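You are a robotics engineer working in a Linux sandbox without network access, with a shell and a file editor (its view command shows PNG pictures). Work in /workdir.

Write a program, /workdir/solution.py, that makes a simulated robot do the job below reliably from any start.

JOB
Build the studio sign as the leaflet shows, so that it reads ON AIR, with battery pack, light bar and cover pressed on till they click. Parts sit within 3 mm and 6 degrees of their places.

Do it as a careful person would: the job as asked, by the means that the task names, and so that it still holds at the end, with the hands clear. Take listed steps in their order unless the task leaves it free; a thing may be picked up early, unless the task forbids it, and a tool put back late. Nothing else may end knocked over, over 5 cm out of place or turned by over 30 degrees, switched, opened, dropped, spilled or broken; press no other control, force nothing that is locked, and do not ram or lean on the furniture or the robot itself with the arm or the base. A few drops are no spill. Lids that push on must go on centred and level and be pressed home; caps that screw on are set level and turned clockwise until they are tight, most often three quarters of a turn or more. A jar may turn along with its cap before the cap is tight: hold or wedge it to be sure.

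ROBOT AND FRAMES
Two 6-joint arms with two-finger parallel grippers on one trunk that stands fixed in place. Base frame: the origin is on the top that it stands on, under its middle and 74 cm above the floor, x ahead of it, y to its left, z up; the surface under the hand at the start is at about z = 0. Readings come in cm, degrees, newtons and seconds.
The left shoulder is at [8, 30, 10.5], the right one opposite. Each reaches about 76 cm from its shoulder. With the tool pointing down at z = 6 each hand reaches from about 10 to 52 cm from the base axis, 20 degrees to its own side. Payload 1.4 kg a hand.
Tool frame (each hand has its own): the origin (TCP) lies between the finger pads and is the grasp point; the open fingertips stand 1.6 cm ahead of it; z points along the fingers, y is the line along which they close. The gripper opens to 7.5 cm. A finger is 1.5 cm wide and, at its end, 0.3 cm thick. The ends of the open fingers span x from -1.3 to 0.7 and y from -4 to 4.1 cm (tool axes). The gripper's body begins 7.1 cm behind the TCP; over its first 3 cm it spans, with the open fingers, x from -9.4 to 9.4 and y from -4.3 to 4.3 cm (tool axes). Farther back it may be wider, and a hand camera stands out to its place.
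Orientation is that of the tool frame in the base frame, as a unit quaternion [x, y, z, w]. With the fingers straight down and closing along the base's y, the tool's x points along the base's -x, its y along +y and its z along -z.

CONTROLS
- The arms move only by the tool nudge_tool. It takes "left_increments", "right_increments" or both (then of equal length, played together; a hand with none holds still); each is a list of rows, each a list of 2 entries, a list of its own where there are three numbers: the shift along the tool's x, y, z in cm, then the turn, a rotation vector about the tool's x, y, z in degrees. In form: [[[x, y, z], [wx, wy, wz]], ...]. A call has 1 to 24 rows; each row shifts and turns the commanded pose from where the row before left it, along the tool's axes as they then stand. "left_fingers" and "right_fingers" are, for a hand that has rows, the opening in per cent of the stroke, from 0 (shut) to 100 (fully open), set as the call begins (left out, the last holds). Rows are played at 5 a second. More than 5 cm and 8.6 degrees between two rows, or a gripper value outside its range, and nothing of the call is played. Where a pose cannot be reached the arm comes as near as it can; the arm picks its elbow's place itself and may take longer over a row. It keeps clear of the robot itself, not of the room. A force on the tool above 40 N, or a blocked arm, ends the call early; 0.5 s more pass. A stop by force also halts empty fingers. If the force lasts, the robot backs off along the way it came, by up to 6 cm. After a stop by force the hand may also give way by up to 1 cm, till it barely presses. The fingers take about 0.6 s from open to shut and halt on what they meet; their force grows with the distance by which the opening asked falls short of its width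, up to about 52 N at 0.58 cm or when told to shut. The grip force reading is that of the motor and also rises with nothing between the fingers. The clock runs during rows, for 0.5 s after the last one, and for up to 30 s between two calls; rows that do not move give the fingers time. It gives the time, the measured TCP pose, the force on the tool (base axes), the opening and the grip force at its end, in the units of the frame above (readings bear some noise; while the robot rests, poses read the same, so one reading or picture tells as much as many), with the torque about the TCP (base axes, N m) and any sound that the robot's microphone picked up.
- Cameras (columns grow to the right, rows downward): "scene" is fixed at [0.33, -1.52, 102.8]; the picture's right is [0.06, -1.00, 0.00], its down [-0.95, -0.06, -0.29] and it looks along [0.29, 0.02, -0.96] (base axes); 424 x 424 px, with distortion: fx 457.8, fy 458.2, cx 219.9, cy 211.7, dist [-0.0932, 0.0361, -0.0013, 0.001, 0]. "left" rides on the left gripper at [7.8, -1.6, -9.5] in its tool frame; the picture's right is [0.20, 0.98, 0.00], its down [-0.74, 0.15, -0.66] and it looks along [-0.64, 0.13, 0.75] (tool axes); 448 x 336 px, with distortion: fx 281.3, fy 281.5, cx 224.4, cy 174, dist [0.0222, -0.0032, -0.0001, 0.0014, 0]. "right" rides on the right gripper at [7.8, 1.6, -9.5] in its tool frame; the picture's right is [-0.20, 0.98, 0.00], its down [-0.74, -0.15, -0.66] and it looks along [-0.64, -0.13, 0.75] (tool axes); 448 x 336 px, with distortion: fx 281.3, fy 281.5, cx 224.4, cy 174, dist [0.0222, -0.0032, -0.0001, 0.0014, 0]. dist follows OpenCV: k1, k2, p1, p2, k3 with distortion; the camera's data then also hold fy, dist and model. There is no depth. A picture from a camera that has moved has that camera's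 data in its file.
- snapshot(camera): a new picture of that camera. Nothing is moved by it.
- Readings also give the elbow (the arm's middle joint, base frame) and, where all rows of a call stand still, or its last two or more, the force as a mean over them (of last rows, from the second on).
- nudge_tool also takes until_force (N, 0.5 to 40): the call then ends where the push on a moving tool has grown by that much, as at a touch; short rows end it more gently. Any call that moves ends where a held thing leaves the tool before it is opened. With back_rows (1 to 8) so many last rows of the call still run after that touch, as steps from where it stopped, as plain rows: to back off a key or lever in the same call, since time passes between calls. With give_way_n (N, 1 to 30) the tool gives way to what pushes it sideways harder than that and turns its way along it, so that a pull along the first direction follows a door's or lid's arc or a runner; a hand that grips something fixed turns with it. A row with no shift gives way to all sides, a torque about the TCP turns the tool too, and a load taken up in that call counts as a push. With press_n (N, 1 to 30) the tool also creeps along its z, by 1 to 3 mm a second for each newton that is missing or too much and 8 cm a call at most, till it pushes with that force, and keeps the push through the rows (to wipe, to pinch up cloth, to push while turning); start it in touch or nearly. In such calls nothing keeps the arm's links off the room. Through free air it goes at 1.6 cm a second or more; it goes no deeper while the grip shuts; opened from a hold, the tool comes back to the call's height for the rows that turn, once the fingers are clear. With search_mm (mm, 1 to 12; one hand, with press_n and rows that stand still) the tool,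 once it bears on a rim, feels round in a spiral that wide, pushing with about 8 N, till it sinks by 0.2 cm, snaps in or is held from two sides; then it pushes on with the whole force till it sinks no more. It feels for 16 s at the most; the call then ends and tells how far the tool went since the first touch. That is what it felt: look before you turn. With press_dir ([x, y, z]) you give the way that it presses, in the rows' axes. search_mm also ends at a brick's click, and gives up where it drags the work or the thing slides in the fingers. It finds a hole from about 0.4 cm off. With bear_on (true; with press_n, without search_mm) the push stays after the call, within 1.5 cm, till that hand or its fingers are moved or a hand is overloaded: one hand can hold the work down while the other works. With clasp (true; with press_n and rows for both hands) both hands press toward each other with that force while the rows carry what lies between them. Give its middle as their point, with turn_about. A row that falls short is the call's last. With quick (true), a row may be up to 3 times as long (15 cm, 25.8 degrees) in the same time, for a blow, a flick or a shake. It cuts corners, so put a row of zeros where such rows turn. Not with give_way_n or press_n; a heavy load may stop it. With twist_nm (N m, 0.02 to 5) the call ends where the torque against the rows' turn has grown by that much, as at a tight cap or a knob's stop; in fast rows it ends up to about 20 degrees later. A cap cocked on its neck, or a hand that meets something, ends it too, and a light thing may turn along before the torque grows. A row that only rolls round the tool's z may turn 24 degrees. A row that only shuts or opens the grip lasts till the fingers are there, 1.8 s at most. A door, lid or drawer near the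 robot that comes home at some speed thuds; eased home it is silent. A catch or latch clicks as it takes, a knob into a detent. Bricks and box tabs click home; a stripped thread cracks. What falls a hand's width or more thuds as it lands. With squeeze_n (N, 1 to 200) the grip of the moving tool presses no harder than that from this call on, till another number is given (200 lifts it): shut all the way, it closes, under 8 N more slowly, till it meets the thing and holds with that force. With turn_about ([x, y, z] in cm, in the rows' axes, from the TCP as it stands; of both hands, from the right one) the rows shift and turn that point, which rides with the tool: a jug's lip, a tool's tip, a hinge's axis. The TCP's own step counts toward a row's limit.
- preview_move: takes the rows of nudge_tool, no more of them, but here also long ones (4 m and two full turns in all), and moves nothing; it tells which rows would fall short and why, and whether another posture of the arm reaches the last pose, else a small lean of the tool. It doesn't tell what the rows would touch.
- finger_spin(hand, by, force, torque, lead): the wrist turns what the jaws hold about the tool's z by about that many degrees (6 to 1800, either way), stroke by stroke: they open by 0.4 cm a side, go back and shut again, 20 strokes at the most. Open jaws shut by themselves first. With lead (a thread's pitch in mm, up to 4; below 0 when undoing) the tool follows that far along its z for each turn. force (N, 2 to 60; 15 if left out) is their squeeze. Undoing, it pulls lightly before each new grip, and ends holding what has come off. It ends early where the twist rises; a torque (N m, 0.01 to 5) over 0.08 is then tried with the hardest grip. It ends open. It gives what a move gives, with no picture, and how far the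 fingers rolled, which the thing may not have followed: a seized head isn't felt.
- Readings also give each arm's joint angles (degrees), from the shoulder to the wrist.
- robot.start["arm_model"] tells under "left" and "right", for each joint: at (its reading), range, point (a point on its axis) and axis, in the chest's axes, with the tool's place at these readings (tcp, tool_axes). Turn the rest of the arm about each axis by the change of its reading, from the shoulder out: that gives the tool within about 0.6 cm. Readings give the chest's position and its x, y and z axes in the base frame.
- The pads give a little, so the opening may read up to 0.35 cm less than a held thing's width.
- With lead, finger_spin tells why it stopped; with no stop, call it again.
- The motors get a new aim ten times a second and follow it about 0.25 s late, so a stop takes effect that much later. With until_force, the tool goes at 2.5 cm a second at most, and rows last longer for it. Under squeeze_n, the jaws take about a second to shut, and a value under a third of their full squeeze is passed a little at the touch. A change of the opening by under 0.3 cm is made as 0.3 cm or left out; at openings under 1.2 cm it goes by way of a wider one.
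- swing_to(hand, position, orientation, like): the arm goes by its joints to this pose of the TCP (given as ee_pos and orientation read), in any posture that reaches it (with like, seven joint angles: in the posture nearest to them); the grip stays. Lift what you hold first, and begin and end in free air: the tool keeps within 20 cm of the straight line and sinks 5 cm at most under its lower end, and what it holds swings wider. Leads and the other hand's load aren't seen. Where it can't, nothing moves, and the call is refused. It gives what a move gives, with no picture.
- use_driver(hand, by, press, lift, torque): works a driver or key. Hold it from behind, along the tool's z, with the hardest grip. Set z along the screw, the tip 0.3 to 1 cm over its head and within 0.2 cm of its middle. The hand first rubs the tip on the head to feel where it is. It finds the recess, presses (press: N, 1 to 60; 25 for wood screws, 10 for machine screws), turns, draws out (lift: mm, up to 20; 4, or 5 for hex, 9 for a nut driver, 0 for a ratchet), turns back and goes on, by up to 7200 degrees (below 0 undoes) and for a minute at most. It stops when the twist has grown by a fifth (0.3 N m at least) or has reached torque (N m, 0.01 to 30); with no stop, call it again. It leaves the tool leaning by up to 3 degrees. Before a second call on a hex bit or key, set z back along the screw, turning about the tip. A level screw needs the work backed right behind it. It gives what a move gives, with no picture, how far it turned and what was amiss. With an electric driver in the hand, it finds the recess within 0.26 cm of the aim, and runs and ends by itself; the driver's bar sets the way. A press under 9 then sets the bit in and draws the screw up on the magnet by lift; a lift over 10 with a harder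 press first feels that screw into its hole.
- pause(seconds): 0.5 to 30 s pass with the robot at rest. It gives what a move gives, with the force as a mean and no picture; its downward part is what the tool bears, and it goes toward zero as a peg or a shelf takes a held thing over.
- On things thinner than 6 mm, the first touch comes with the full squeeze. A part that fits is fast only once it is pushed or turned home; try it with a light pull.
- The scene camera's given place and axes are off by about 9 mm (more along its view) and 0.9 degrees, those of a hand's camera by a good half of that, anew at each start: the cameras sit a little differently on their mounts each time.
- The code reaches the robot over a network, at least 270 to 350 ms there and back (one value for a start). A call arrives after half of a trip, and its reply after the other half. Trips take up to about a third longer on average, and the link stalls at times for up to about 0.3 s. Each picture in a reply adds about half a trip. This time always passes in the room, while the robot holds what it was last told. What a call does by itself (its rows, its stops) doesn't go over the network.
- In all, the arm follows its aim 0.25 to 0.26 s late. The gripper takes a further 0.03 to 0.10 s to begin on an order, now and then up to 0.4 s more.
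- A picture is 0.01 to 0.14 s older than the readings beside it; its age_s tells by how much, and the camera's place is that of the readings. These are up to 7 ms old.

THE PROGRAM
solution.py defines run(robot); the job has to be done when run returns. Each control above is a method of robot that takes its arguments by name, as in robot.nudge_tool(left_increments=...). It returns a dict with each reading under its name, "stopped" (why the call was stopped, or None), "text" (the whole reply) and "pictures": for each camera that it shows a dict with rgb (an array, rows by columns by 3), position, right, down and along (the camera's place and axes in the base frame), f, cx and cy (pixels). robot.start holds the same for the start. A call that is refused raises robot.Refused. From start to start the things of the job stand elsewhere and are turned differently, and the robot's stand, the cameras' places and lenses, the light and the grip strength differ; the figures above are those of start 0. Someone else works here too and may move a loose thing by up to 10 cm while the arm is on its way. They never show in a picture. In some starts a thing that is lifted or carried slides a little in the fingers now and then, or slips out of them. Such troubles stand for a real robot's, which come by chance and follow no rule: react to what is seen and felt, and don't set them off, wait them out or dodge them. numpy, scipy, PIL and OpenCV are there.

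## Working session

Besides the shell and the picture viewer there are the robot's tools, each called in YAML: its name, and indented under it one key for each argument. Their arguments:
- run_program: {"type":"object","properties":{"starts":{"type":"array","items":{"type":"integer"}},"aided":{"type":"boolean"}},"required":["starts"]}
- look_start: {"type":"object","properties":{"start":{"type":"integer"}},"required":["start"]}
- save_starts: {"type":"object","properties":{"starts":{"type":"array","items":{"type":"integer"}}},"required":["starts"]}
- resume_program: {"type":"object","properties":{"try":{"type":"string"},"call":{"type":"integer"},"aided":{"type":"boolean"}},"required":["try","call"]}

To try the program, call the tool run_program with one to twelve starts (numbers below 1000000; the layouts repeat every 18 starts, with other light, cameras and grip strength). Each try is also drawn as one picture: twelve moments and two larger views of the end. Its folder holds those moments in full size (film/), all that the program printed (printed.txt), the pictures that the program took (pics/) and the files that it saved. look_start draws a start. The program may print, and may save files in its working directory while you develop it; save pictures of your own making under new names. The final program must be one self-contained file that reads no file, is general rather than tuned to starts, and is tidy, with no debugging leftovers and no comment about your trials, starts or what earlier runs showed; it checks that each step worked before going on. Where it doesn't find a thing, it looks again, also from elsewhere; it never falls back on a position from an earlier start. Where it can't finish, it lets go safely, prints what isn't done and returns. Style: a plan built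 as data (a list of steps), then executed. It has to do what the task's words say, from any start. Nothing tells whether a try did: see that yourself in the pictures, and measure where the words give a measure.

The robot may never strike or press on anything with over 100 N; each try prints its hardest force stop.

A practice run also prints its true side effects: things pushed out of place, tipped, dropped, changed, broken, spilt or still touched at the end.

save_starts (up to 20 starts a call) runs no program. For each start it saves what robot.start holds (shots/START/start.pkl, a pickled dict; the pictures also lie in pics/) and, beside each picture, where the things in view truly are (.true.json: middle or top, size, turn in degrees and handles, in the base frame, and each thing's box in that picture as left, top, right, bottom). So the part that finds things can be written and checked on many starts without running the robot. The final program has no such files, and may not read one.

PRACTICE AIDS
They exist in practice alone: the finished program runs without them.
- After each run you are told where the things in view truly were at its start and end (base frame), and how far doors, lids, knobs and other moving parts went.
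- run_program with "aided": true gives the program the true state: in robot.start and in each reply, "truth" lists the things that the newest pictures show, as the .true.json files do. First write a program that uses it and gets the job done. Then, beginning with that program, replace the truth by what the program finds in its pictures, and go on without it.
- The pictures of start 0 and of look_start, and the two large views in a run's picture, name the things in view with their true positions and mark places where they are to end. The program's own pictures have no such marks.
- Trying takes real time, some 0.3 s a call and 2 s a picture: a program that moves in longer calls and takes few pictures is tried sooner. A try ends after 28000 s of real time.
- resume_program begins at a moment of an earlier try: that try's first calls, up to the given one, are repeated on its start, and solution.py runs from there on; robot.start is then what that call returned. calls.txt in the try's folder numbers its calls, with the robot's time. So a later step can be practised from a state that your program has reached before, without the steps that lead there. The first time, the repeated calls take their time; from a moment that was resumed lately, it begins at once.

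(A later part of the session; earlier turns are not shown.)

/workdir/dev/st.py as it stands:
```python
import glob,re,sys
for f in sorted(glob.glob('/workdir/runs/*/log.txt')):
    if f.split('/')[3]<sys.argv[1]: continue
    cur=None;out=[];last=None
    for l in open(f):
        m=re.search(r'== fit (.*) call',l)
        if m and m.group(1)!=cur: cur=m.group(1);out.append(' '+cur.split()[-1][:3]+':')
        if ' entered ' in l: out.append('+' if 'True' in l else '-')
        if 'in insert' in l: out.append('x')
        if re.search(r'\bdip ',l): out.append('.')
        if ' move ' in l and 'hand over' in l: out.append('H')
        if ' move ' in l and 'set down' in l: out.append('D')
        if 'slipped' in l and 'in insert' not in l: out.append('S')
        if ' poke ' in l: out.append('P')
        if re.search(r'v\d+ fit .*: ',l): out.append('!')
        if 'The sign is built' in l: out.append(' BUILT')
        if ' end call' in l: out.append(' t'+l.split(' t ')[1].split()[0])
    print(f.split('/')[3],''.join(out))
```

run_program:
  starts: [412,413,414,415,416,417,418,419,420,421,422,423]
  aided: false

```text
start 412: the program ran to its end; ended at 949 s after 451 calls; force stops 0; side effects: none; picture: runs/058_start412/film.png
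truly, at the start (base frame, cm): o-shaped letter middle [22.7, 13.2, 3.5], turned 149.0 degrees; n-shaped letter middle [39.7, 29.3, 3.5], turned -129.0 degrees; a-shaped letter middle [45.6, 18.4, 3.5], turned 81.0 degrees; i-shaped letter middle [36.3, 21.8, 3.5], turned 25.0 degrees; r-shaped letter middle [29.7, 35.1, 2.9], turned -44.0 degrees; red panel middle [35.5, -22.3, 4.9], turned 0.0 degrees; light bar middle [46.1, 2.6, 1.3], turned 81.0 degrees; battery pack middle [43.1, -12.1, 2.0], turned -132.0 degrees; sign cover middle [35.5, -33.5, 1.9], turned 0.0 degrees; field recorder middle [48.0, 38.5, 3.1], turned -90.0 degrees; purple t-shirt middle [36.3, -51.2, 4.4], its own corners (two of the hem, then the upper outer ends) [[35.5, -41.8, 0.3], [38.1, -52.2, 0.2], [23.4, -43.1, 1.2], [42.2, -44.3, 0.1]], the middle of its top edge [33.1, -62.2, 0.5], 12% lying open; blue lead middle [33.4, 49.5, 0.3]; headphone amp middle [48.0, 51.5, 3.7], turned -90.0 degrees; purple lead middle [25.5, 49.5, 0.3]; blue work board middle [35.5, -4.0, 1.3], turned -90.0 degrees; sign plinth middle [29.1, -4.0, 6.1], turned -90.0 degrees
truly, at the end (base frame, cm): o-shaped letter middle [25.4, 4.7, 5.1], turned 90.0 degrees; n-shaped letter middle [25.4, 0.9, 5.1], turned -90.0 degrees; a-shaped letter middle [25.4, -5.1, 5.1], turned 90.0 degrees; i-shaped letter middle [25.4, -9.0, 5.1], turned -90.0 degrees; r-shaped letter middle [25.4, -12.7, 5.1], turned -89.0 degrees; red panel middle [27.2, -4.1, 6.5], turned 90.0 degrees; battery pack middle [32.1, -4.1, 3.7], turned -90.0 degrees; sign cover middle [27.2, -4.0, 11.3], turned 90.0 degrees; purple lead middle [25.5, 49.5, 0.3]; purple plug middle [23.4, 63.4, 0.6], turned 0.0 degrees; purple plug middle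 [27.6, 63.4, 0.6], turned 0.0 degrees; purple t-shirt middle [36.3, -51.2, 4.4], its own corners (two of the hem, then the upper outer ends) [[35.5, -41.8, 0.3], [38.1, -52.2, 0.2], [23.4, -43.1, 1.2], [42.2, -44.3, 0.1]], the middle of its top edge [33.1, -62.2, 0.5], 12% lying open; blue plug middle [31.4, 64.5, 0.7], turned 0.0 degrees; blue lead middle [33.4, 49.5, 0.3]; blue plug middle [35.6, 64.5, 0.7], turned 0.0 degrees; yellow plug middle [23.4, 78.3, 0.6], turned 180.0 degrees
The sign is built.

start 413: the program ran to its end; ended at 1124 s after 522 calls; force stops 0; side effects: none; picture: runs/058_start413/film.png
truly, at the start (base frame, cm): o-shaped letter middle [24.2, 8.6, 3.5], turned -9.0 degrees; n-shaped letter middle [40.7, 20.4, 3.5], turned 167.0 degrees; a-shaped letter middle [44.2, 15.0, 3.5], turned 25.0 degrees; i-shaped letter middle [30.0, 19.0, 3.5], turned 2.0 degrees; r-shaped letter middle [6.7, 14.0, 2.9], turned 161.0 degrees; red panel middle [30.5, -27.3, 4.9], turned 0.0 degrees; light bar middle [36.3, -7.1, 1.3], turned 96.0 degrees; battery pack middle [42.5, 1.6, 2.0], turned -99.0 degrees; sign cover middle [30.5, -38.5, 1.9], turned 0.0 degrees; field recorder middle [43.0, 33.5, 3.1], turned -90.0 degrees; headphone amp middle [43.0, 46.5, 3.7], turned -90.0 degrees; blue lead middle [28.4, 44.5, 0.3]; blue work board middle [30.5, -9.0, 1.3], turned -90.0 degrees; studio sign leaflet middle [56.0, -9.0, 13.3], turned -90.0 degrees; purple lead middle [20.5, 44.5, 0.3]; sign plinth middle [24.1, -9.0, 6.1], turned -90.0 degrees
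truly, at the end (base frame, cm): o-shaped letter middle [20.4, -0.4, 5.1], turned -90.0 degrees; n-shaped letter middle [20.4, -4.2, 5.1], turned -90.0 degrees; a-shaped letter middle [20.4, -10.1, 5.1], turned -90.0 degrees; i-shaped letter middle [20.4, -13.9, 5.1], turned -90.0 degrees; r-shaped letter middle [20.5, -17.8, 5.1], turned -90.0 degrees; red panel middle [22.2, -9.1, 6.5], turned 90.0 degrees; battery pack middle [27.2, -9.0, 3.7], turned -90.0 degrees; sign cover middle [22.2, -9.0, 11.3], turned 90.0 degrees; purple lead middle [20.5, 44.5, 0.3]; purple plug middle [22.6, 58.4, 0.6], turned 0.0 degrees; purple t-shirt middle [31.3, -56.2, 4.4], its own corners (two of the hem, then the upper outer ends) [[30.5, -46.8, 0.3], [33.1, -57.2, 0.2], [18.4, -48.1, 1.2], [37.2, -49.3, 0.1]], the middle of its top edge [28.1, -67.2, 0.5], 12% lying open; blue plug middle [26.4, 59.5, 0.7], turned 0.0 degrees; blue lead middle [28.4, 44.5, 0.3]; blue plug middle [30.6, 59.5, 0.7], turned 0.0 degrees; yellow plug middle [22.6, 73.3, 0.6], turned -180.0 degrees; red plug middle [26.4, 72.5, 0.7], turned 180.0 degrees
The sign is built.

start 414: the program ran to its end; ended at 1196 s after 557 calls; force stops 1, the hardest at 40 N; side effects: none; picture: runs/058_start414/film.png
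truly, at the start (base frame, cm): o-shaped letter middle [22.0, 16.8, 3.5], turned -174.0 degrees; n-shaped letter middle [42.9, 28.0, 3.5], turned 75.0 degrees; a-shaped letter middle [53.6, 28.2, 0.6], turned 126.0 degrees; i-shaped letter middle [54.7, 21.6, 0.6], turned 104.0 degrees; r-shaped letter middle [27.3, 23.0, 3.5], turned -134.0 degrees; red panel middle [35.5, -22.3, 4.9], turned 0.0 degrees; light bar middle [42.0, 3.8, 1.3], turned -61.0 degrees; battery pack middle [48.2, -17.0, 2.0], turned -110.0 degrees; sign cover middle [35.5, -33.5, 1.9], turned 0.0 degrees; field recorder middle [48.0, 38.5, 3.1], turned -90.0 degrees; purple t-shirt middle [36.3, -51.2, 4.4], its own corners (two of the hem, then the upper outer ends) [[35.5, -41.8, 0.3], [38.1, -52.2, 0.2], [23.4, -43.1, 1.2], [42.2, -44.3, 0.1]], the middle of its top edge [33.1, -62.2, 0.5], 12% lying open; blue lead middle [33.4, 49.5, 0.3]; headphone amp middle [48.0, 51.5, 3.7], turned -90.0 degrees; blue work board middle [35.5, -4.0, 1.3], turned -90.0 degrees; sign plinth middle [29.1, -4.0, 6.1], turned -90.0 degrees; studio sign leaflet middle [61.2, -4.2, 13.3], turned -90.0 degrees
truly, at the end (base frame, cm): o-shaped letter middle [25.4, 4.6, 5.1], turned 90.0 degrees; n-shaped letter middle [25.4, 0.9, 5.1], turned -90.0 degrees; a-shaped letter middle [25.4, -5.1, 5.1], turned -90.0 degrees; i-shaped letter middle [25.5, -8.9, 5.1], turned -90.0 degrees; r-shaped letter middle [25.4, -12.7, 5.1], turned -90.0 degrees; red panel middle [27.3, -4.0, 6.5], turned 90.0 degrees; battery pack middle [32.1, -4.1, 3.7], turned -90.0 degrees; sign cover middle [27.2, -4.0, 11.3], turned 90.0 degrees; purple lead middle [25.5, 49.5, 0.3]; blue lead middle [33.4, 49.5, 0.3]; purple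 t-shirt middle [36.3, -51.2, 4.4], its own corners (two of the hem, then the upper outer ends) [[35.5, -41.8, 0.3], [38.1, -52.2, 0.2], [23.4, -43.1, 1.2], [42.2, -44.3, 0.1]], the middle of its top edge [33.1, -62.2, 0.5], 12% lying open; headphone amp middle [48.0, 51.5, 3.7], turned -90.0 degrees; field recorder middle [48.0, 38.5, 3.1], turned -90.0 degrees
fit letter A: the fingers missed the letter A
The sign is built.

start 415: the program ran to its end; ended at 885 s after 409 calls; force stops 0; side effects: none; picture: runs/058_start415/film.png
truly, at the start (base frame, cm): o-shaped letter middle [19.6, 11.8, 2.9], turned 88.0 degrees; n-shaped letter middle [53.6, 29.2, 0.6], turned 114.0 degrees; a-shaped letter middle [49.7, 20.8, 3.5], turned 132.0 degrees; i-shaped letter middle [43.8, 28.1, 3.5], turned 130.0 degrees; r-shaped letter middle [26.6, 35.2, 0.6], turned 146.0 degrees; red panel middle [35.5, -22.3, 4.9], turned 0.0 degrees; light bar middle [39.5, 0.0, 1.7], turned -90.0 degrees; battery pack middle [45.1, 2.6, 2.0], turned 155.0 degrees; sign cover middle [35.5, -33.5, 1.9], turned 0.0 degrees; field recorder middle [48.0, 38.5, 3.1], turned -90.0 degrees; blue lead middle [33.4, 49.5, 0.3]; purple t-shirt middle [36.3, -51.2, 4.4], its own corners (two of the hem, then the upper outer ends) [[35.5, -41.8, 0.3], [38.1, -52.2, 0.2], [23.4, -43.1, 1.2], [42.2, -44.3, 0.1]], the middle of its top edge [33.1, -62.2, 0.5], 12% lying open; headphone amp middle [48.0, 51.5, 3.7], turned -90.0 degrees; purple lead middle [25.5, 49.5, 0.3]; blue work board middle [35.5, -4.0, 1.3], turned -90.0 degrees; sign plinth middle [29.1, -4.0, 6.1], turned -90.0 degrees
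truly, at the end (base frame, cm): o-shaped letter middle [25.4, 4.7, 5.1], turned 91.0 degrees; n-shaped letter middle [25.4, 0.9, 5.1], turned -91.0 degrees; a-shaped letter middle [25.4, -5.1, 5.1], turned 91.0 degrees; i-shaped letter middle [25.5, -9.0, 5.1], turned 90.0 degrees; r-shaped letter middle [25.4, -12.7, 5.1], turned -90.0 degrees; red panel middle [27.2, -4.1, 6.5], turned 90.0 degrees; battery pack middle [32.1, -4.0, 3.7], turned -90.0 degrees; sign cover middle [27.2, -4.0, 11.3], turned 90.0 degrees; purple lead middle [25.5, 49.5, 0.3]; purple t-shirt middle [36.3, -51.2, 4.4], its own corners (two of the hem, then the upper outer ends) [[35.5, -41.8, 0.3], [38.1, -52.2, 0.2], [23.4, -43.1, 1.2], [42.2, -44.3, 0.1]], the middle of its top edge [33.1, -62.2, 0.5], 12% lying open; blue lead middle [33.4, 49.5, 0.3]; headphone amp middle [48.0, 51.5, 3.7], turned -90.0 degrees; field recorder middle [48.0, 38.5, 3.1], turned -90.0 degrees
The sign is built.

start 416: the program ran to its end; ended at 882 s after 405 calls; force stops 0; side effects: none; picture: runs/058_start416/film.png
truly, at the start (base frame, cm): o-shaped letter middle [29.3, 12.8, 3.5], turned 90.0 degrees; n-shaped letter middle [35.5, 18.0, 3.5], turned -90.0 degrees; a-shaped letter middle [39.9, 23.9, 3.5], turned 177.0 degrees; i-shaped letter middle [39.0, 37.7, 1.4], turned -88.0 degrees; r-shaped letter middle [31.4, 26.5, 3.5], turned 41.0 degrees; red panel middle [35.5, -22.3, 4.9], turned 0.0 degrees; light bar middle [42.3, 4.9, 1.3], turned 63.0 degrees; battery pack middle [34.9, -27.1, 2.0], turned 91.0 degrees; sign cover middle [35.5, -33.5, 1.9], turned 0.0 degrees; field recorder middle [48.0, 38.5, 3.1], turned -90.0 degrees; purple t-shirt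 middle [36.3, -51.2, 4.4], its own corners (two of the hem, then the upper outer ends) [[35.5, -41.8, 0.3], [38.1, -52.2, 0.2], [23.4, -43.1, 1.2], [42.2, -44.3, 0.1]], the middle of its top edge [33.1, -62.2, 0.5], 12% lying open; blue lead middle [33.4, 49.5, 0.3]; headphone amp middle [48.0, 51.5, 3.7], turned -90.0 degrees; purple lead middle [25.5, 49.5, 0.3]; blue work board middle [35.5, -4.0, 1.3], turned -90.0 degrees; sign plinth middle [29.1, -4.0, 6.1], turned -90.0 degrees
truly, at the end (base frame, cm): o-shaped letter middle [25.4, 4.7, 5.1], turned 90.0 degrees; n-shaped letter middle [25.4, 0.9, 5.1], turned -90.0 degrees; a-shaped letter middle [25.4, -5.2, 5.1], turned 90.0 degrees; i-shaped letter middle [25.4, -9.0, 5.1], turned 90.0 degrees; r-shaped letter middle [25.4, -12.8, 5.1], turned -90.0 degrees; red panel middle [27.2, -4.1, 6.5], turned 90.0 degrees; battery pack middle [32.1, -4.0, 3.6], turned -90.0 degrees; sign cover middle [27.2, -4.0, 11.3], turned 90.0 degrees; purple lead middle [25.5, 49.5, 0.3]; purple plug middle [23.4, 63.4, 0.6], turned 0.0 degrees; purple plug middle [27.6, 63.4, 0.6], turned 0.0 degrees; blue lead middle [33.4, 49.5, 0.3]; purple t-shirt middle [36.3, -51.2, 4.4], its own corners (two of the hem, then the upper outer ends) [[35.5, -41.8, 0.3], [38.1, -52.2, 0.2], [23.4, -43.1, 1.2], [42.2, -44.3, 0.1]], the middle of its top edge [33.1, -62.2, 0.5], 12% lying open; blue plug middle [31.4, 64.5, 0.7], turned 0.0 degrees; blue plug middle [35.6, 64.5, 0.7], turned 0.0 degrees; yellow plug middle [27.6, 78.3, 0.6], turned -180.0 degrees
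The sign is built.

start 417: the program ran to its end; ended at 937 s after 440 calls; force stops 0; side effects: none; picture: runs/058_start417/film.png
truly, at the start (base frame, cm): o-shaped letter middle [17.4, 15.5, 2.9], turned 151.0 degrees; n-shaped letter middle [49.3, 29.2, 3.5], turned 85.0 degrees; a-shaped letter middle [40.1, 22.1, 3.5], turned 131.0 degrees; i-shaped letter middle [33.9, 35.2, 0.6], turned -154.0 degrees; r-shaped letter middle [17.3, 25.1, 0.6], turned 77.0 degrees; red panel middle [35.5, -22.3, 4.9], turned 0.0 degrees; light bar middle [46.5, 8.1, 1.3], turned -83.0 degrees; battery pack middle [43.7, -6.6, 2.0], turned -116.0 degrees; sign cover middle [35.5, -33.5, 1.9], turned 0.0 degrees; field recorder middle [48.0, 38.5, 3.1], turned -90.0 degrees; purple t-shirt middle [36.3, -51.2, 4.4], its own corners (two of the hem, then the upper outer ends) [[35.5, -41.8, 0.3], [38.1, -52.2, 0.2], [23.4, -43.1, 1.2], [42.2, -44.3, 0.1]], the middle of its top edge [33.1, -62.2, 0.5], 12% lying open; blue lead middle [33.4, 49.5, 0.3]; headphone amp middle [48.0, 51.5, 3.7], turned -90.0 degrees; purple lead middle [25.5, 49.5, 0.3]; blue work board middle [35.5, -4.0, 1.3], turned -90.0 degrees; sign plinth middle [29.1, -4.0, 6.1], turned -90.0 degrees
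truly, at the end (base frame, cm): o-shaped letter middle [25.5, 4.7, 5.1], turned 90.0 degrees; n-shaped letter middle [25.4, 0.9, 5.1], turned -90.0 degrees; a-shaped letter middle [25.4, -5.2, 5.1], turned 90.0 degrees; i-shaped letter middle [25.4, -8.9, 5.1], turned -89.0 degrees; r-shaped letter middle [25.4, -12.8, 5.1], turned -90.0 degrees; red panel middle [27.2, -4.1, 6.5], turned 90.0 degrees; battery pack middle [32.1, -4.0, 3.7], turned -90.0 degrees; sign cover middle [27.2, -4.0, 11.3], turned 90.0 degrees; purple lead middle [25.5, 49.5, 0.3]; purple t-shirt middle [36.3, -51.2, 4.4], its own corners (two of the hem, then the upper outer ends) [[35.5, -41.8, 0.3], [38.1, -52.2, 0.2], [23.4, -43.1, 1.2], [42.2, -44.3, 0.1]], the middle of its top edge [33.1, -62.2, 0.5], 12% lying open; blue lead middle [33.4, 49.5, 0.3]; headphone amp middle [48.0, 51.5, 3.7], turned -90.0 degrees; field recorder middle [48.0, 38.5, 3.1], turned -90.0 degrees
fit cover: the cover slipped out of the right hand
The sign is built.

start 418: the program ran to its end; ended at 891 s after 405 calls; force stops 1, the hardest at 40 N; side effects: none; picture: runs/058_start418/film.png
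truly, at the start (base frame, cm): o-shaped letter middle [17.5, -6.5, 0.6], turned 136.0 degrees; a-shaped letter middle [40.1, 9.8, 3.5], turned 175.0 degrees; i-shaped letter middle [44.8, 8.4, 3.5], turned -85.0 degrees; r-shaped letter middle [21.2, 10.7, 3.5], turned 46.0 degrees; red panel middle [35.5, -32.3, 4.9], turned 0.0 degrees; light bar middle [42.3, -20.3, 1.3], turned 108.0 degrees; battery pack middle [43.1, -7.5, 2.0], turned 10.0 degrees; sign cover middle [35.5, -43.5, 1.9], turned 0.0 degrees; field recorder middle [48.0, 28.5, 3.1], turned -90.0 degrees; blue lead middle [33.4, 39.5, 0.3]; headphone amp middle [48.0, 41.5, 3.7], turned -90.0 degrees; blue work board middle [35.5, -14.0, 1.3], turned -90.0 degrees; purple lead middle [25.5, 39.5, 0.3]; sign plinth middle [29.1, -14.0, 6.1], turned -90.0 degrees; studio sign leaflet middle [61.2, -14.1, 13.3], turned -90.0 degrees; blue plug middle [35.6, 54.5, 0.7], turned 0.0 degrees
truly, at the end (base frame, cm): o-shaped letter middle [25.4, -5.3, 5.1], turned -90.0 degrees; n-shaped letter middle [25.4, -9.1, 5.1], turned -90.0 degrees; a-shaped letter middle [25.4, -15.1, 5.1], turned 91.0 degrees; i-shaped letter middle [25.4, -18.9, 5.1], turned -90.0 degrees; r-shaped letter middle [25.5, -22.7, 5.1], turned -90.0 degrees; red panel middle [27.1, -14.1, 6.5], turned 90.0 degrees; sign cover middle [27.2, -14.0, 11.3], turned 90.0 degrees; purple t-shirt middle [36.3, -61.2, 4.4], its own corners (two of the hem, then the upper outer ends) [[35.5, -51.8, 0.3], [38.1, -62.2, 0.2], [23.4, -53.1, 1.2], [42.2, -54.3, 0.1]], the middle of its top edge [33.1, -72.2, 0.5], 12% lying open; blue plug middle [31.4, 54.5, 0.7], turned 0.0 degrees; blue plug middle [35.6, 54.5, 0.7], turned 0.0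 degrees; purple lead middle [25.5, 39.5, 0.3]
fit battery pack: the battery pack is not as it was
The sign is built.

start 419: the program ran to its end; ended at 873 s after 395 calls; force stops 0; side effects: none; picture: runs/058_start419/film.png
truly, at the start (base frame, cm): o-shaped letter middle [14.3, 15.2, 2.9], turned -79.0 degrees; n-shaped letter middle [35.5, 18.0, 3.5], turned -90.0 degrees; a-shaped letter middle [48.0, 28.9, 3.5], turned -61.0 degrees; i-shaped letter middle [39.2, 18.2, 3.5], turned 77.0 degrees; r-shaped letter middle [30.9, 26.3, 3.5], turned 77.0 degrees; red panel middle [35.5, -22.3, 4.9], turned 0.0 degrees; light bar middle [39.5, 0.0, 1.7], turned -90.0 degrees; battery pack middle [46.3, 5.8, 2.0], turned 175.0 degrees; sign cover middle [35.5, -33.5, 1.9], turned 0.0 degrees; field recorder middle [48.0, 38.5, 3.1], turned -90.0 degrees; purple t-shirt middle [36.3, -51.2, 4.4], its own corners (two of the hem, then the upper outer ends) [[35.5, -41.8, 0.3], [38.1, -52.2, 0.2], [23.4, -43.1, 1.2], [42.2, -44.3, 0.1]], the middle of its top edge [33.1, -62.2, 0.5], 12% lying open; blue lead middle [33.4, 49.5, 0.3]; headphone amp middle [48.0, 51.5, 3.7], turned -90.0 degrees; purple lead middle [25.5, 49.5, 0.3]; blue work board middle [35.5, -4.0, 1.3], turned -90.0 degrees; sign plinth middle [29.1, -4.0, 6.1], turned -90.0 degrees
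truly, at the end (base frame, cm): o-shaped letter middle [25.4, 4.7, 5.1], turned -91.0 degrees; n-shaped letter middle [25.5, 0.9, 5.1], turned -90.0 degrees; a-shaped letter middle [25.5, -5.1, 5.1], turned -90.0 degrees; i-shaped letter middle [25.4, -8.9, 5.1], turned 90.0 degrees; r-shaped letter middle [25.5, -12.8, 5.1], turned -90.0 degrees; red panel middle [27.3, -4.1, 6.5], turned 90.0 degrees; battery pack middle [32.1, -4.0, 3.6], turned -90.0 degrees; sign cover middle [27.2, -4.0, 11.3], turned 90.0 degrees; purple lead middle [25.5, 49.5, 0.3]; blue lead middle [33.4, 49.5, 0.3]; purple t-shirt middle [36.3, -51.2, 4.4], its own corners (two of the hem, then the upper outer ends) [[35.5, -41.8, 0.3], [38.1, -52.2, 0.2], [23.4, -43.1, 1.2], [42.2, -44.3, 0.1]], the middle of its top edge [33.1, -62.2, 0.5], 12% lying open; headphone amp middle [48.0, 51.5, 3.7], turned -90.0 degrees
The sign is built.

start 420: the program ran to its end; ended at 816 s after 383 calls; force stops 0; side effects: none; picture: runs/058_start420/film.png
truly, at the start (base frame, cm): o-shaped letter middle [32.4, -6.3, 3.5], turned 153.0 degrees; n-shaped letter middle [41.0, 4.5, 3.5], turned -99.0 degrees; a-shaped letter middle [48.2, 3.0, 3.5], turned 33.0 degrees; i-shaped letter middle [35.5, 7.0, 3.5], turned -90.0 degrees; r-shaped letter middle [12.3, 5.6, 2.9], turned 94.0 degrees; red panel middle [35.5, -42.3, 4.9], turned 0.0 degrees; light bar middle [45.1, -16.9, 1.3], turned 110.0 degrees; battery pack middle [42.7, -36.9, 2.0], turned 78.0 degrees; sign cover middle [35.5, -53.5, 1.9], turned 0.0 degrees; headphone amp middle [48.0, 31.5, 3.7], turned -90.0 degrees; blue lead middle [33.4, 29.5, 0.3]; blue work board middle [35.5, -24.0, 1.3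], turned -90.0 degrees; sign plinth middle [29.1, -24.0, 6.1], turned -90.0 degrees; field recorder middle [48.0, 18.5, 3.1], turned -90.0 degrees; purple lead middle [25.5, 29.5, 0.3]; blue plug middle [35.6, 44.5, 0.7], turned 0.0 degrees
truly, at the end (base frame, cm): o-shaped letter middle [25.4, -15.3, 5.1], turned -90.0 degrees; n-shaped letter middle [25.4, -19.1, 5.1], turned -90.0 degrees; a-shaped letter middle [25.4, -25.1, 5.1], turned 90.0 degrees; i-shaped letter middle [25.4, -28.9, 5.1], turned -89.0 degrees; r-shaped letter middle [25.4, -32.7, 5.1], turned -90.0 degrees; red panel middle [27.2, -24.1, 6.5], turned 90.0 degrees; battery pack middle [32.1, -24.0, 3.6], turned -90.0 degrees; sign cover middle [27.2, -24.0, 11.3], turned 90.0 degrees; yellow plug middle [23.4, 58.3, 0.6], turned 180.0 degrees; purple plug middle [23.4, 43.4, 0.6], turned 0.0 degrees; yellow plug middle [27.6, 58.3, 0.6], turned -180.0 degrees; purple plug middle [27.6, 43.4, 0.6], turned 0.0 degrees; red plug middle [31.4, 57.5, 0.7], turned 180.0 degrees; blue plug middle [31.4, 44.5, 0.7], turned 0.0 degrees; red plug middle [35.6, 57.5, 0.7], turned -180.0 degrees; blue plug middle [35.6, 44.5, 0.7], turned 0.0 degrees
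The sign is built.

start 421: the program ran to its end; ended at 933 s after 433 calls; force stops 0; side effects: none; picture: runs/058_start421/film.png
truly, at the start (base frame, cm): o-shaped letter middle [18.0, -3.5, 2.9], turned -59.0 degrees; n-shaped letter middle [35.5, 13.0, 3.5], turned -90.0 degrees; a-shaped letter middle [53.2, 21.0, 0.6], turned -137.0 degrees; i-shaped letter middle [39.1, 21.2, 3.5], turned 7.0 degrees; r-shaped letter middle [17.6, 14.2, 2.9], turned -144.0 degrees; red panel middle [35.5, -27.3, 4.9], turned 0.0 degrees; light bar middle [43.1, -3.9, 1.3], turned -102.0 degrees; battery pack middle [45.5, -17.8, 2.0], turned 166.0 degrees; sign cover middle [35.5, -38.5, 1.9], turned 0.0 degrees; field recorder middle [48.0, 33.5, 3.1], turned -90.0 degrees; blue lead middle [33.4, 44.5, 0.3]; headphone amp middle [48.0, 46.5, 3.7], turned -90.0 degrees; purple lead middle [25.5, 44.5, 0.3]; blue work board middle [35.5, -9.0, 1.3], turned -90.0 degrees; sign plinth middle [29.1, -9.0, 6.1], turned -90.0 degrees; purple t-shirt middle [36.3, -56.2, 4.4], its own corners (two of the hem, then the upper outer ends) [[35.5, -46.8, 0.3], [38.1, -57.2, 0.2], [23.4, -48.1, 1.2], [42.2, -49.3, 0.1]], the middle of its top edge [33.1, -67.2, 0.5], 12% lying open
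truly, at the end (base frame, cm): o-shaped letter middle [25.5, -0.3, 5.1], turned -90.0 degrees; n-shaped letter middle [25.4, -4.1, 5.1], turned -90.0 degrees; a-shaped letter middle [25.4, -10.1, 5.1], turned 91.0 degrees; i-shaped letter middle [25.4, -13.9, 5.1], turned -90.0 degrees; r-shaped letter middle [25.4, -17.8, 5.1], turned -90.0 degrees; red panel middle [27.2, -9.1, 6.5], turned 90.0 degrees; battery pack middle [32.1, -9.0, 3.6], turned -90.0 degrees; sign cover middle [27.2, -9.0, 11.3], turned 90.0 degrees; purple plug middle [23.4, 58.4, 0.6], turned 0.0 degrees; purple lead middle [25.5, 44.5, 0.3]; purple plug middle [27.6, 58.4, 0.6], turned 0.0 degrees; blue plug middle [31.4, 59.5, 0.7], turned 0.0 degrees; purple t-shirt middle [36.3, -56.2, 4.4], its own corners (two of the hem, then the upper outer ends) [[35.5, -46.8, 0.3], [38.1, -57.2, 0.2], [23.4, -48.1, 1.2], [42.2, -49.3, 0.1]], the middle of its top edge [33.1, -67.2, 0.5], 12% lying open; blue lead middle [33.4, 44.5, 0.3]; yellow plug middle [23.4, 73.3, 0.6], turned 180.0 degrees; blue plug middle [35.6, 59.5, 0.7], turned 0.0 degrees
The sign is built.

start 422: the program ran to its end; ended at 854 s after 405 calls; force stops 0; side effects: none; picture: runs/058_start422/film.png
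truly, at the start (base frame, cm): o-shaped letter middle [17.2, -15.0, 2.9], turned 64.0 degrees; n-shaped letter middle [40.6, -0.8, 3.5], turned 158.0 degrees; a-shaped letter middle [43.4, 7.2, 3.5], turned 135.0 degrees; i-shaped letter middle [49.6, 7.9, 3.5], turned 78.0 degrees; r-shaped letter middle [8.0, 5.3, 2.9], turned -160.0 degrees; red panel middle [35.5, -42.3, 4.9], turned 0.0 degrees; light bar middle [44.4, -17.8, 1.3], turned 100.0 degrees; battery pack middle [46.6, -31.4, 2.0], turned -8.0 degrees; sign cover middle [35.5, -53.5, 1.9], turned 0.0 degrees; headphone amp middle [48.0, 31.5, 3.7], turned -90.0 degrees; blue lead middle [33.4, 29.5, 0.3]; blue work board middle [35.5, -24.0, 1.3], turned -90.0 degrees; sign plinth middle [29.1, -24.0, 6.1], turned -90.0 degrees; field recorder middle [48.0, 18.5, 3.1], turned -90.0 degrees; purple lead middle [25.5, 29.5, 0.3]; blue plug middle [35.6, 44.5, 0.7], turned 0.0 degrees
truly, at the end (base frame, cm): o-shaped letter middle [25.4, -15.3, 5.1], turned -90.0 degrees; n-shaped letter middle [25.4, -19.1, 5.1], turned -90.0 degrees; a-shaped letter middle [25.4, -25.1, 5.1], turned 90.0 degrees; i-shaped letter middle [25.4, -28.8, 5.1], turned 90.0 degrees; r-shaped letter middle [25.4, -32.7, 5.1], turned -90.0 degrees; red panel middle [27.2, -24.0, 6.5], turned 90.0 degrees; battery pack middle [32.1, -24.0, 3.6], turned 90.0 degrees; sign cover middle [27.2, -24.0, 11.3], turned 90.0 degrees; purple plug middle [23.4, 43.4, 0.6], turned 0.0 degrees; yellow plug middle [23.4, 58.3, 0.6], turned 180.0 degrees; purple plug middle [27.6, 43.4, 0.6], turned 0.0 degrees; yellow plug middle [27.6, 58.3, 0.6], turned -180.0 degrees; blue plug middle [31.4, 44.5, 0.7], turned 0.0 degrees; red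 plug middle [31.4, 57.5, 0.7], turned 180.0 degrees; purple lead middle [25.5, 29.5, 0.3]; blue plug middle [35.6, 44.5, 0.7], turned 0.0 degrees
The sign is built.

start 423: the program ran to its end; ended at 866 s after 407 calls; force stops 0; side effects: none; picture: runs/058_start423/film.png
truly, at the start (base frame, cm): o-shaped letter middle [17.5, 2.9, 2.9], turned 101.0 degrees; n-shaped letter middle [35.5, 18.0, 3.5], turned -90.0 degrees; a-shaped letter middle [55.4, 26.5, 1.1], turned -3.0 degrees; i-shaped letter middle [39.3, 24.8, 3.5], turned -62.0 degrees; r-shaped letter middle [18.5, 16.4, 0.9], turned 147.0 degrees; red panel middle [35.5, -22.3, 4.9], turned 0.0 degrees; light bar middle [42.6, 3.1, 1.3], turned 77.0 degrees; battery pack middle [43.6, -12.7, 2.0], turned -64.0 degrees; sign cover middle [35.5, -33.5, 1.9], turned 0.0 degrees; field recorder middle [48.0, 38.5, 3.1], turned -90.0 degrees; purple t-shirt middle [36.3, -51.2, 4.4], its own corners (two of the hem, then the upper outer ends) [[35.5, -41.8, 0.3], [38.1, -52.2, 0.2], [23.4, -43.1, 1.2], [42.2, -44.3, 0.1]], the middle of its top edge [33.1, -62.2, 0.5], 12% lying open; blue lead middle [33.4, 49.5, 0.3]; headphone amp middle [48.0, 51.5, 3.7], turned -90.0 degrees; purple lead middle [25.5, 49.5, 0.3]; blue work board middle [35.5, -4.0, 1.3], turned -90.0 degrees; sign plinth middle [29.1, -4.0, 6.1], turned -90.0 degrees
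truly, at the end (base frame, cm): o-shaped letter middle [25.4, 4.7, 5.1], turned 90.0 degrees; n-shaped letter middle [25.4, 0.9, 5.1], turned -90.0 degrees; a-shaped letter middle [25.4, -5.1, 5.1], turned -90.0 degrees; i-shaped letter middle [25.4, -8.9, 5.1], turned -90.0 degrees; r-shaped letter middle [25.4, -12.7, 5.1], turned -90.0 degrees; red panel middle [27.2, -4.1, 6.5], turned 90.0 degrees; battery pack middle [32.1, -4.0, 3.7], turned -90.0 degrees; sign cover middle [27.2, -4.0, 11.3], turned 90.0 degrees; purple lead middle [25.5, 49.5, 0.3]; purple t-shirt middle [36.3, -51.2, 4.4], its own corners (two of the hem, then the upper outer ends) [[35.5, -41.8, 0.3], [38.1, -52.2, 0.2], [23.4, -43.1, 1.2], [42.2, -44.3, 0.1]], the middle of its top edge [33.1, -62.2, 0.5], 12% lying open; purple plug middle [27.6, 63.4, 0.6], turned 0.0 degrees; blue plug middle [31.4, 64.5, 0.7], turned 0.0 degrees; blue lead middle [33.4, 49.5, 0.3]; blue plug middle [35.6, 64.5, 0.7], turned 0.0 degrees; headphone amp middle [48.0, 51.5, 3.7], turned -90.0 degrees
The sign is built.
```

```bash
cd /workdir; python3 dev/st.py 058 | cut -c1-260; for s in 414 418; do grep -n -B14 -A8 -i "force\|blocked" runs/058_start$s/log.txt | cut -c1-230; echo; done
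```

```text
058_start412  pac:...+P bar:H+P O:D...+ N:D.+ R:D.+ I:.+ A:.+ pan:+ cov:+ BUILT t948.4
058_start413  pac:.+ bar:H++P O:......+ N:D.......+ R:.+ I:........-........-.....+ A:..+ pan:+ cov:+ BUILT t1124.1
058_start414  pac:..+P bar:H+P O:.+ N:.+ R:D........+ I:H.......+ A:H!H........-....+ pan:+ cov:+ BUILT t1196.0
058_start415  pac:...+ bar:+P O:.+ N:H..+ R:H.+ I:.+ A:..+ pan:+ cov:+ BUILT t885.3
058_start416  pac:....+ bar:H+ O:D.+ N:.+ R:D.+ I:H..+ A:.+ pan:+ cov:+ BUILT t882.0
058_start417  pac:........+ bar:H+ O:.+ N:.+ R:H..+ I:H.+ A:.+ pan:+ cov:S!+ BUILT t936.7
058_start418  pac:!.+ bar:H+ O:H.+ N:.+ R:D.+ I:.+ A:D.+ pan:+ cov:+ BUILT t890.9
058_start419  pac:...+ bar:+P O:.+ N:.+ R:D....+ I:..+ A:...+ pan:+ cov:+ BUILT t872.9
058_start420  pac:.+ bar:H+ O:.+ N:.+ R:D.+ I:.+ A:.+ pan:-+ cov:+ BUILT t815.4
058_start421  pac:..+ bar:H+P O:.+ N:.+ R:D..+ I:..+ A:H.+ pan:+ cov:-+ BUILT t933.1
058_start422  pac:..+ bar:H+ O:.+ N:.+ R:D.+ I:D.+ A:D...+ pan:+ cov:+ BUILT t853.7
058_start423  pac:..+ bar:H+P O:..+ N:..+ R:H..+ I:.+ A:H.+ pan:+ cov:+ BUILT t866.3
33-v017   found cover credit 1.00 
34-v017 == fit battery pack call 53 t None cpu 32
35-v018  pick right seat 4.6 2.6 [ 0.    0.5  -0.87] 132.8
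36-v019    sight 0.95 | pack up[-0.    0.01  1.  ] m10.5 e0.87 c0.95 s0.99 [ 0.15  0.46 -0.12  0.04 -0.39  0.88] 
37-v020    sight 0.99 | pack up[0.   0.02 1.  ] m11.2 e0.91 c0.95 s1.00 [ 0.1  -0.14 -0.06 -0.6  -0.3  -1.45] 
38-v021    sight 0.97 | pack up[0.01 0.02 1.  ] m10.7 e0.92 c0.85 s0.98 [ 0.03 -0.04 -0.03 -0.3  -0.09 -0.12] 
39-v021   closed 2.6 2.53 [-0.08  0.08  0.01 -0.49  0.66 -0.09]
40-v021  move right seat 1.4 [ 0.    0.5  -0.87] 164.2
41-v021   seat at call 69
42-v022   hold 0.87 fit 0.74 [-0.26 -0.03 -0.37  0.14 -0.22  0.03] 
43-v023   hold 0.85 fit 0.71 [ 0.06  0.02 -0.07 -0.21  0.01 -0.11] 
44-v023      dip [-0. -0.] [ 0.13 -0.11 -0.03  0.13 -0.1  -0.07]
45-v023        push 5 0.00
46-v023        push 10 0.20
47:v023     ! 77 stopped in row 4 (right hand): the force on the tool passed its limit at 40 N (the readings are from after the []
48-v023        push 16 0.16
49-v023      dip [-0.06 -0.  ] [ 0.18 -0.08 -0.43  0.18 -0.09 -0.44]
50-v023        push 5 0.45
51-v023        push 10 0.48
52-v023   entered True 192.9 
53-v023    press 15 False [-3.53  0.    2.36] [-0.5, 0.9, 20.4]
54-v023    press 21 False [-3.72 -0.19  1.88] [-0.1, 1.0, 25.9]
55-v023    press 26 False [-3.77 -0.24  1.76] [-0.4, 1.4, 31.3]

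38-v020   gone | pack up[-0.  0.  1.] m-12.8 e0.00 c-1.00 s0.94 
39-v021    inspect right 0.77 [7.62 6.52 1.95] | pack up[ 0. -0.  1.] m-16.5 e0.07 c-1.00 s0.76 | pack up[ 0.01  1.   -0.  ] m-17.3 e0.04 c-1.00 s0.75 f0.86
40-v023    inspect right 0.70 [11.08 14.96  2.  ] | pack up[-0.01  0.    1.  ] m17.8 e0.76 c0.97 s1.00 | pack up[-0. -0.  1.] m11.4 e0.52 c0.63 s1.00 f0.63
41-v023   found battery pack credit 1.00 
42-v023  pick right seat 3.5 2.6 [ 0.   -0.5  -0.87] 167.6
43-v024    sight 0.73 | pack up[-0.01  0.    1.  ] m16.1 e0.70 c0.96 s0.99 [ 0.01  0.11 -0.1   0.14 -0.18  1.38] 
44-v024   closed 2.6 2.51 [ 0.12  0.04  0.18 -0.04  0.19  0.15]
45-v024  move right seat 1.7 [ 0.   -0.5  -0.87] 180.6
46-v024   seat at call 74
47-v025   hold 0.88 fit 0.76 [-0.25 -0.02 -0.01  0.08 -1.42  0.12] 
48-v026   hold 0.86 fit 0.69 [ 0.04  0.02 -0.05 -0.16 -0.02 -0.12] 
49-v026      dip [-0. -0.] [ 0.1   0.03 -0.18  0.1   0.02 -0.19]
50-v026        push 5 0.22
51-v026        push 10 0.40
52:v026     ! 82 stopped in row 4 (right hand): the force on the tool passed its limit at 40 N (the readings are from after the []
53-v026        push 16 0.52
54-v026   entered True 200.0 
55-v026    press 15 False [-3.69  0.02  2.23] [-0.8, 1.0, 19.7]
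56-v026    press 21 False [-4.01 -0.19  1.73] [0.5, 0.6, 24.7]
57-v026     ! 85  ['heard: snap']
58-v026    press 26 True [-4.08 -0.21  1.68] [-2.3, -1.1, 31.1]
59-v026 == latch battery pack call 88 t 210.6 cpu 39
60-v026 == fit light bar call 88 t 210.6 cpu 39
```

```bash
cd /workdir && ls src && grep -n "wiggle\|BELOW_THE_FLOOR" src/*.py
```

```text
a_kin.py
b_shapes.py
c_models.py
d_view.py
e_hand.py
f_space.py
g_arm.py
h_world.py
i_eyes.py
j_plan.py
k_find.py
l_skills.py
m_seat.py
n_job.py
src/m_seat.py:5:HOVER, ENTERED, CAPTURE, FLEX, BELOW_THE_FLOOR = 0.5, 0.6, 0.12, 0.017, -0.3
src/m_seat.py:13:def wiggle(force):
src/m_seat.py:49:                self.arm.push(self.arm.hold[:3, 3], wiggle(force))
src/m_seat.py:164:                arm.push(arm.hold[:3, 3], wiggle(force))
src/m_seat.py:172:            if self.height(arm, seat) < BELOW_THE_FLOOR:
```

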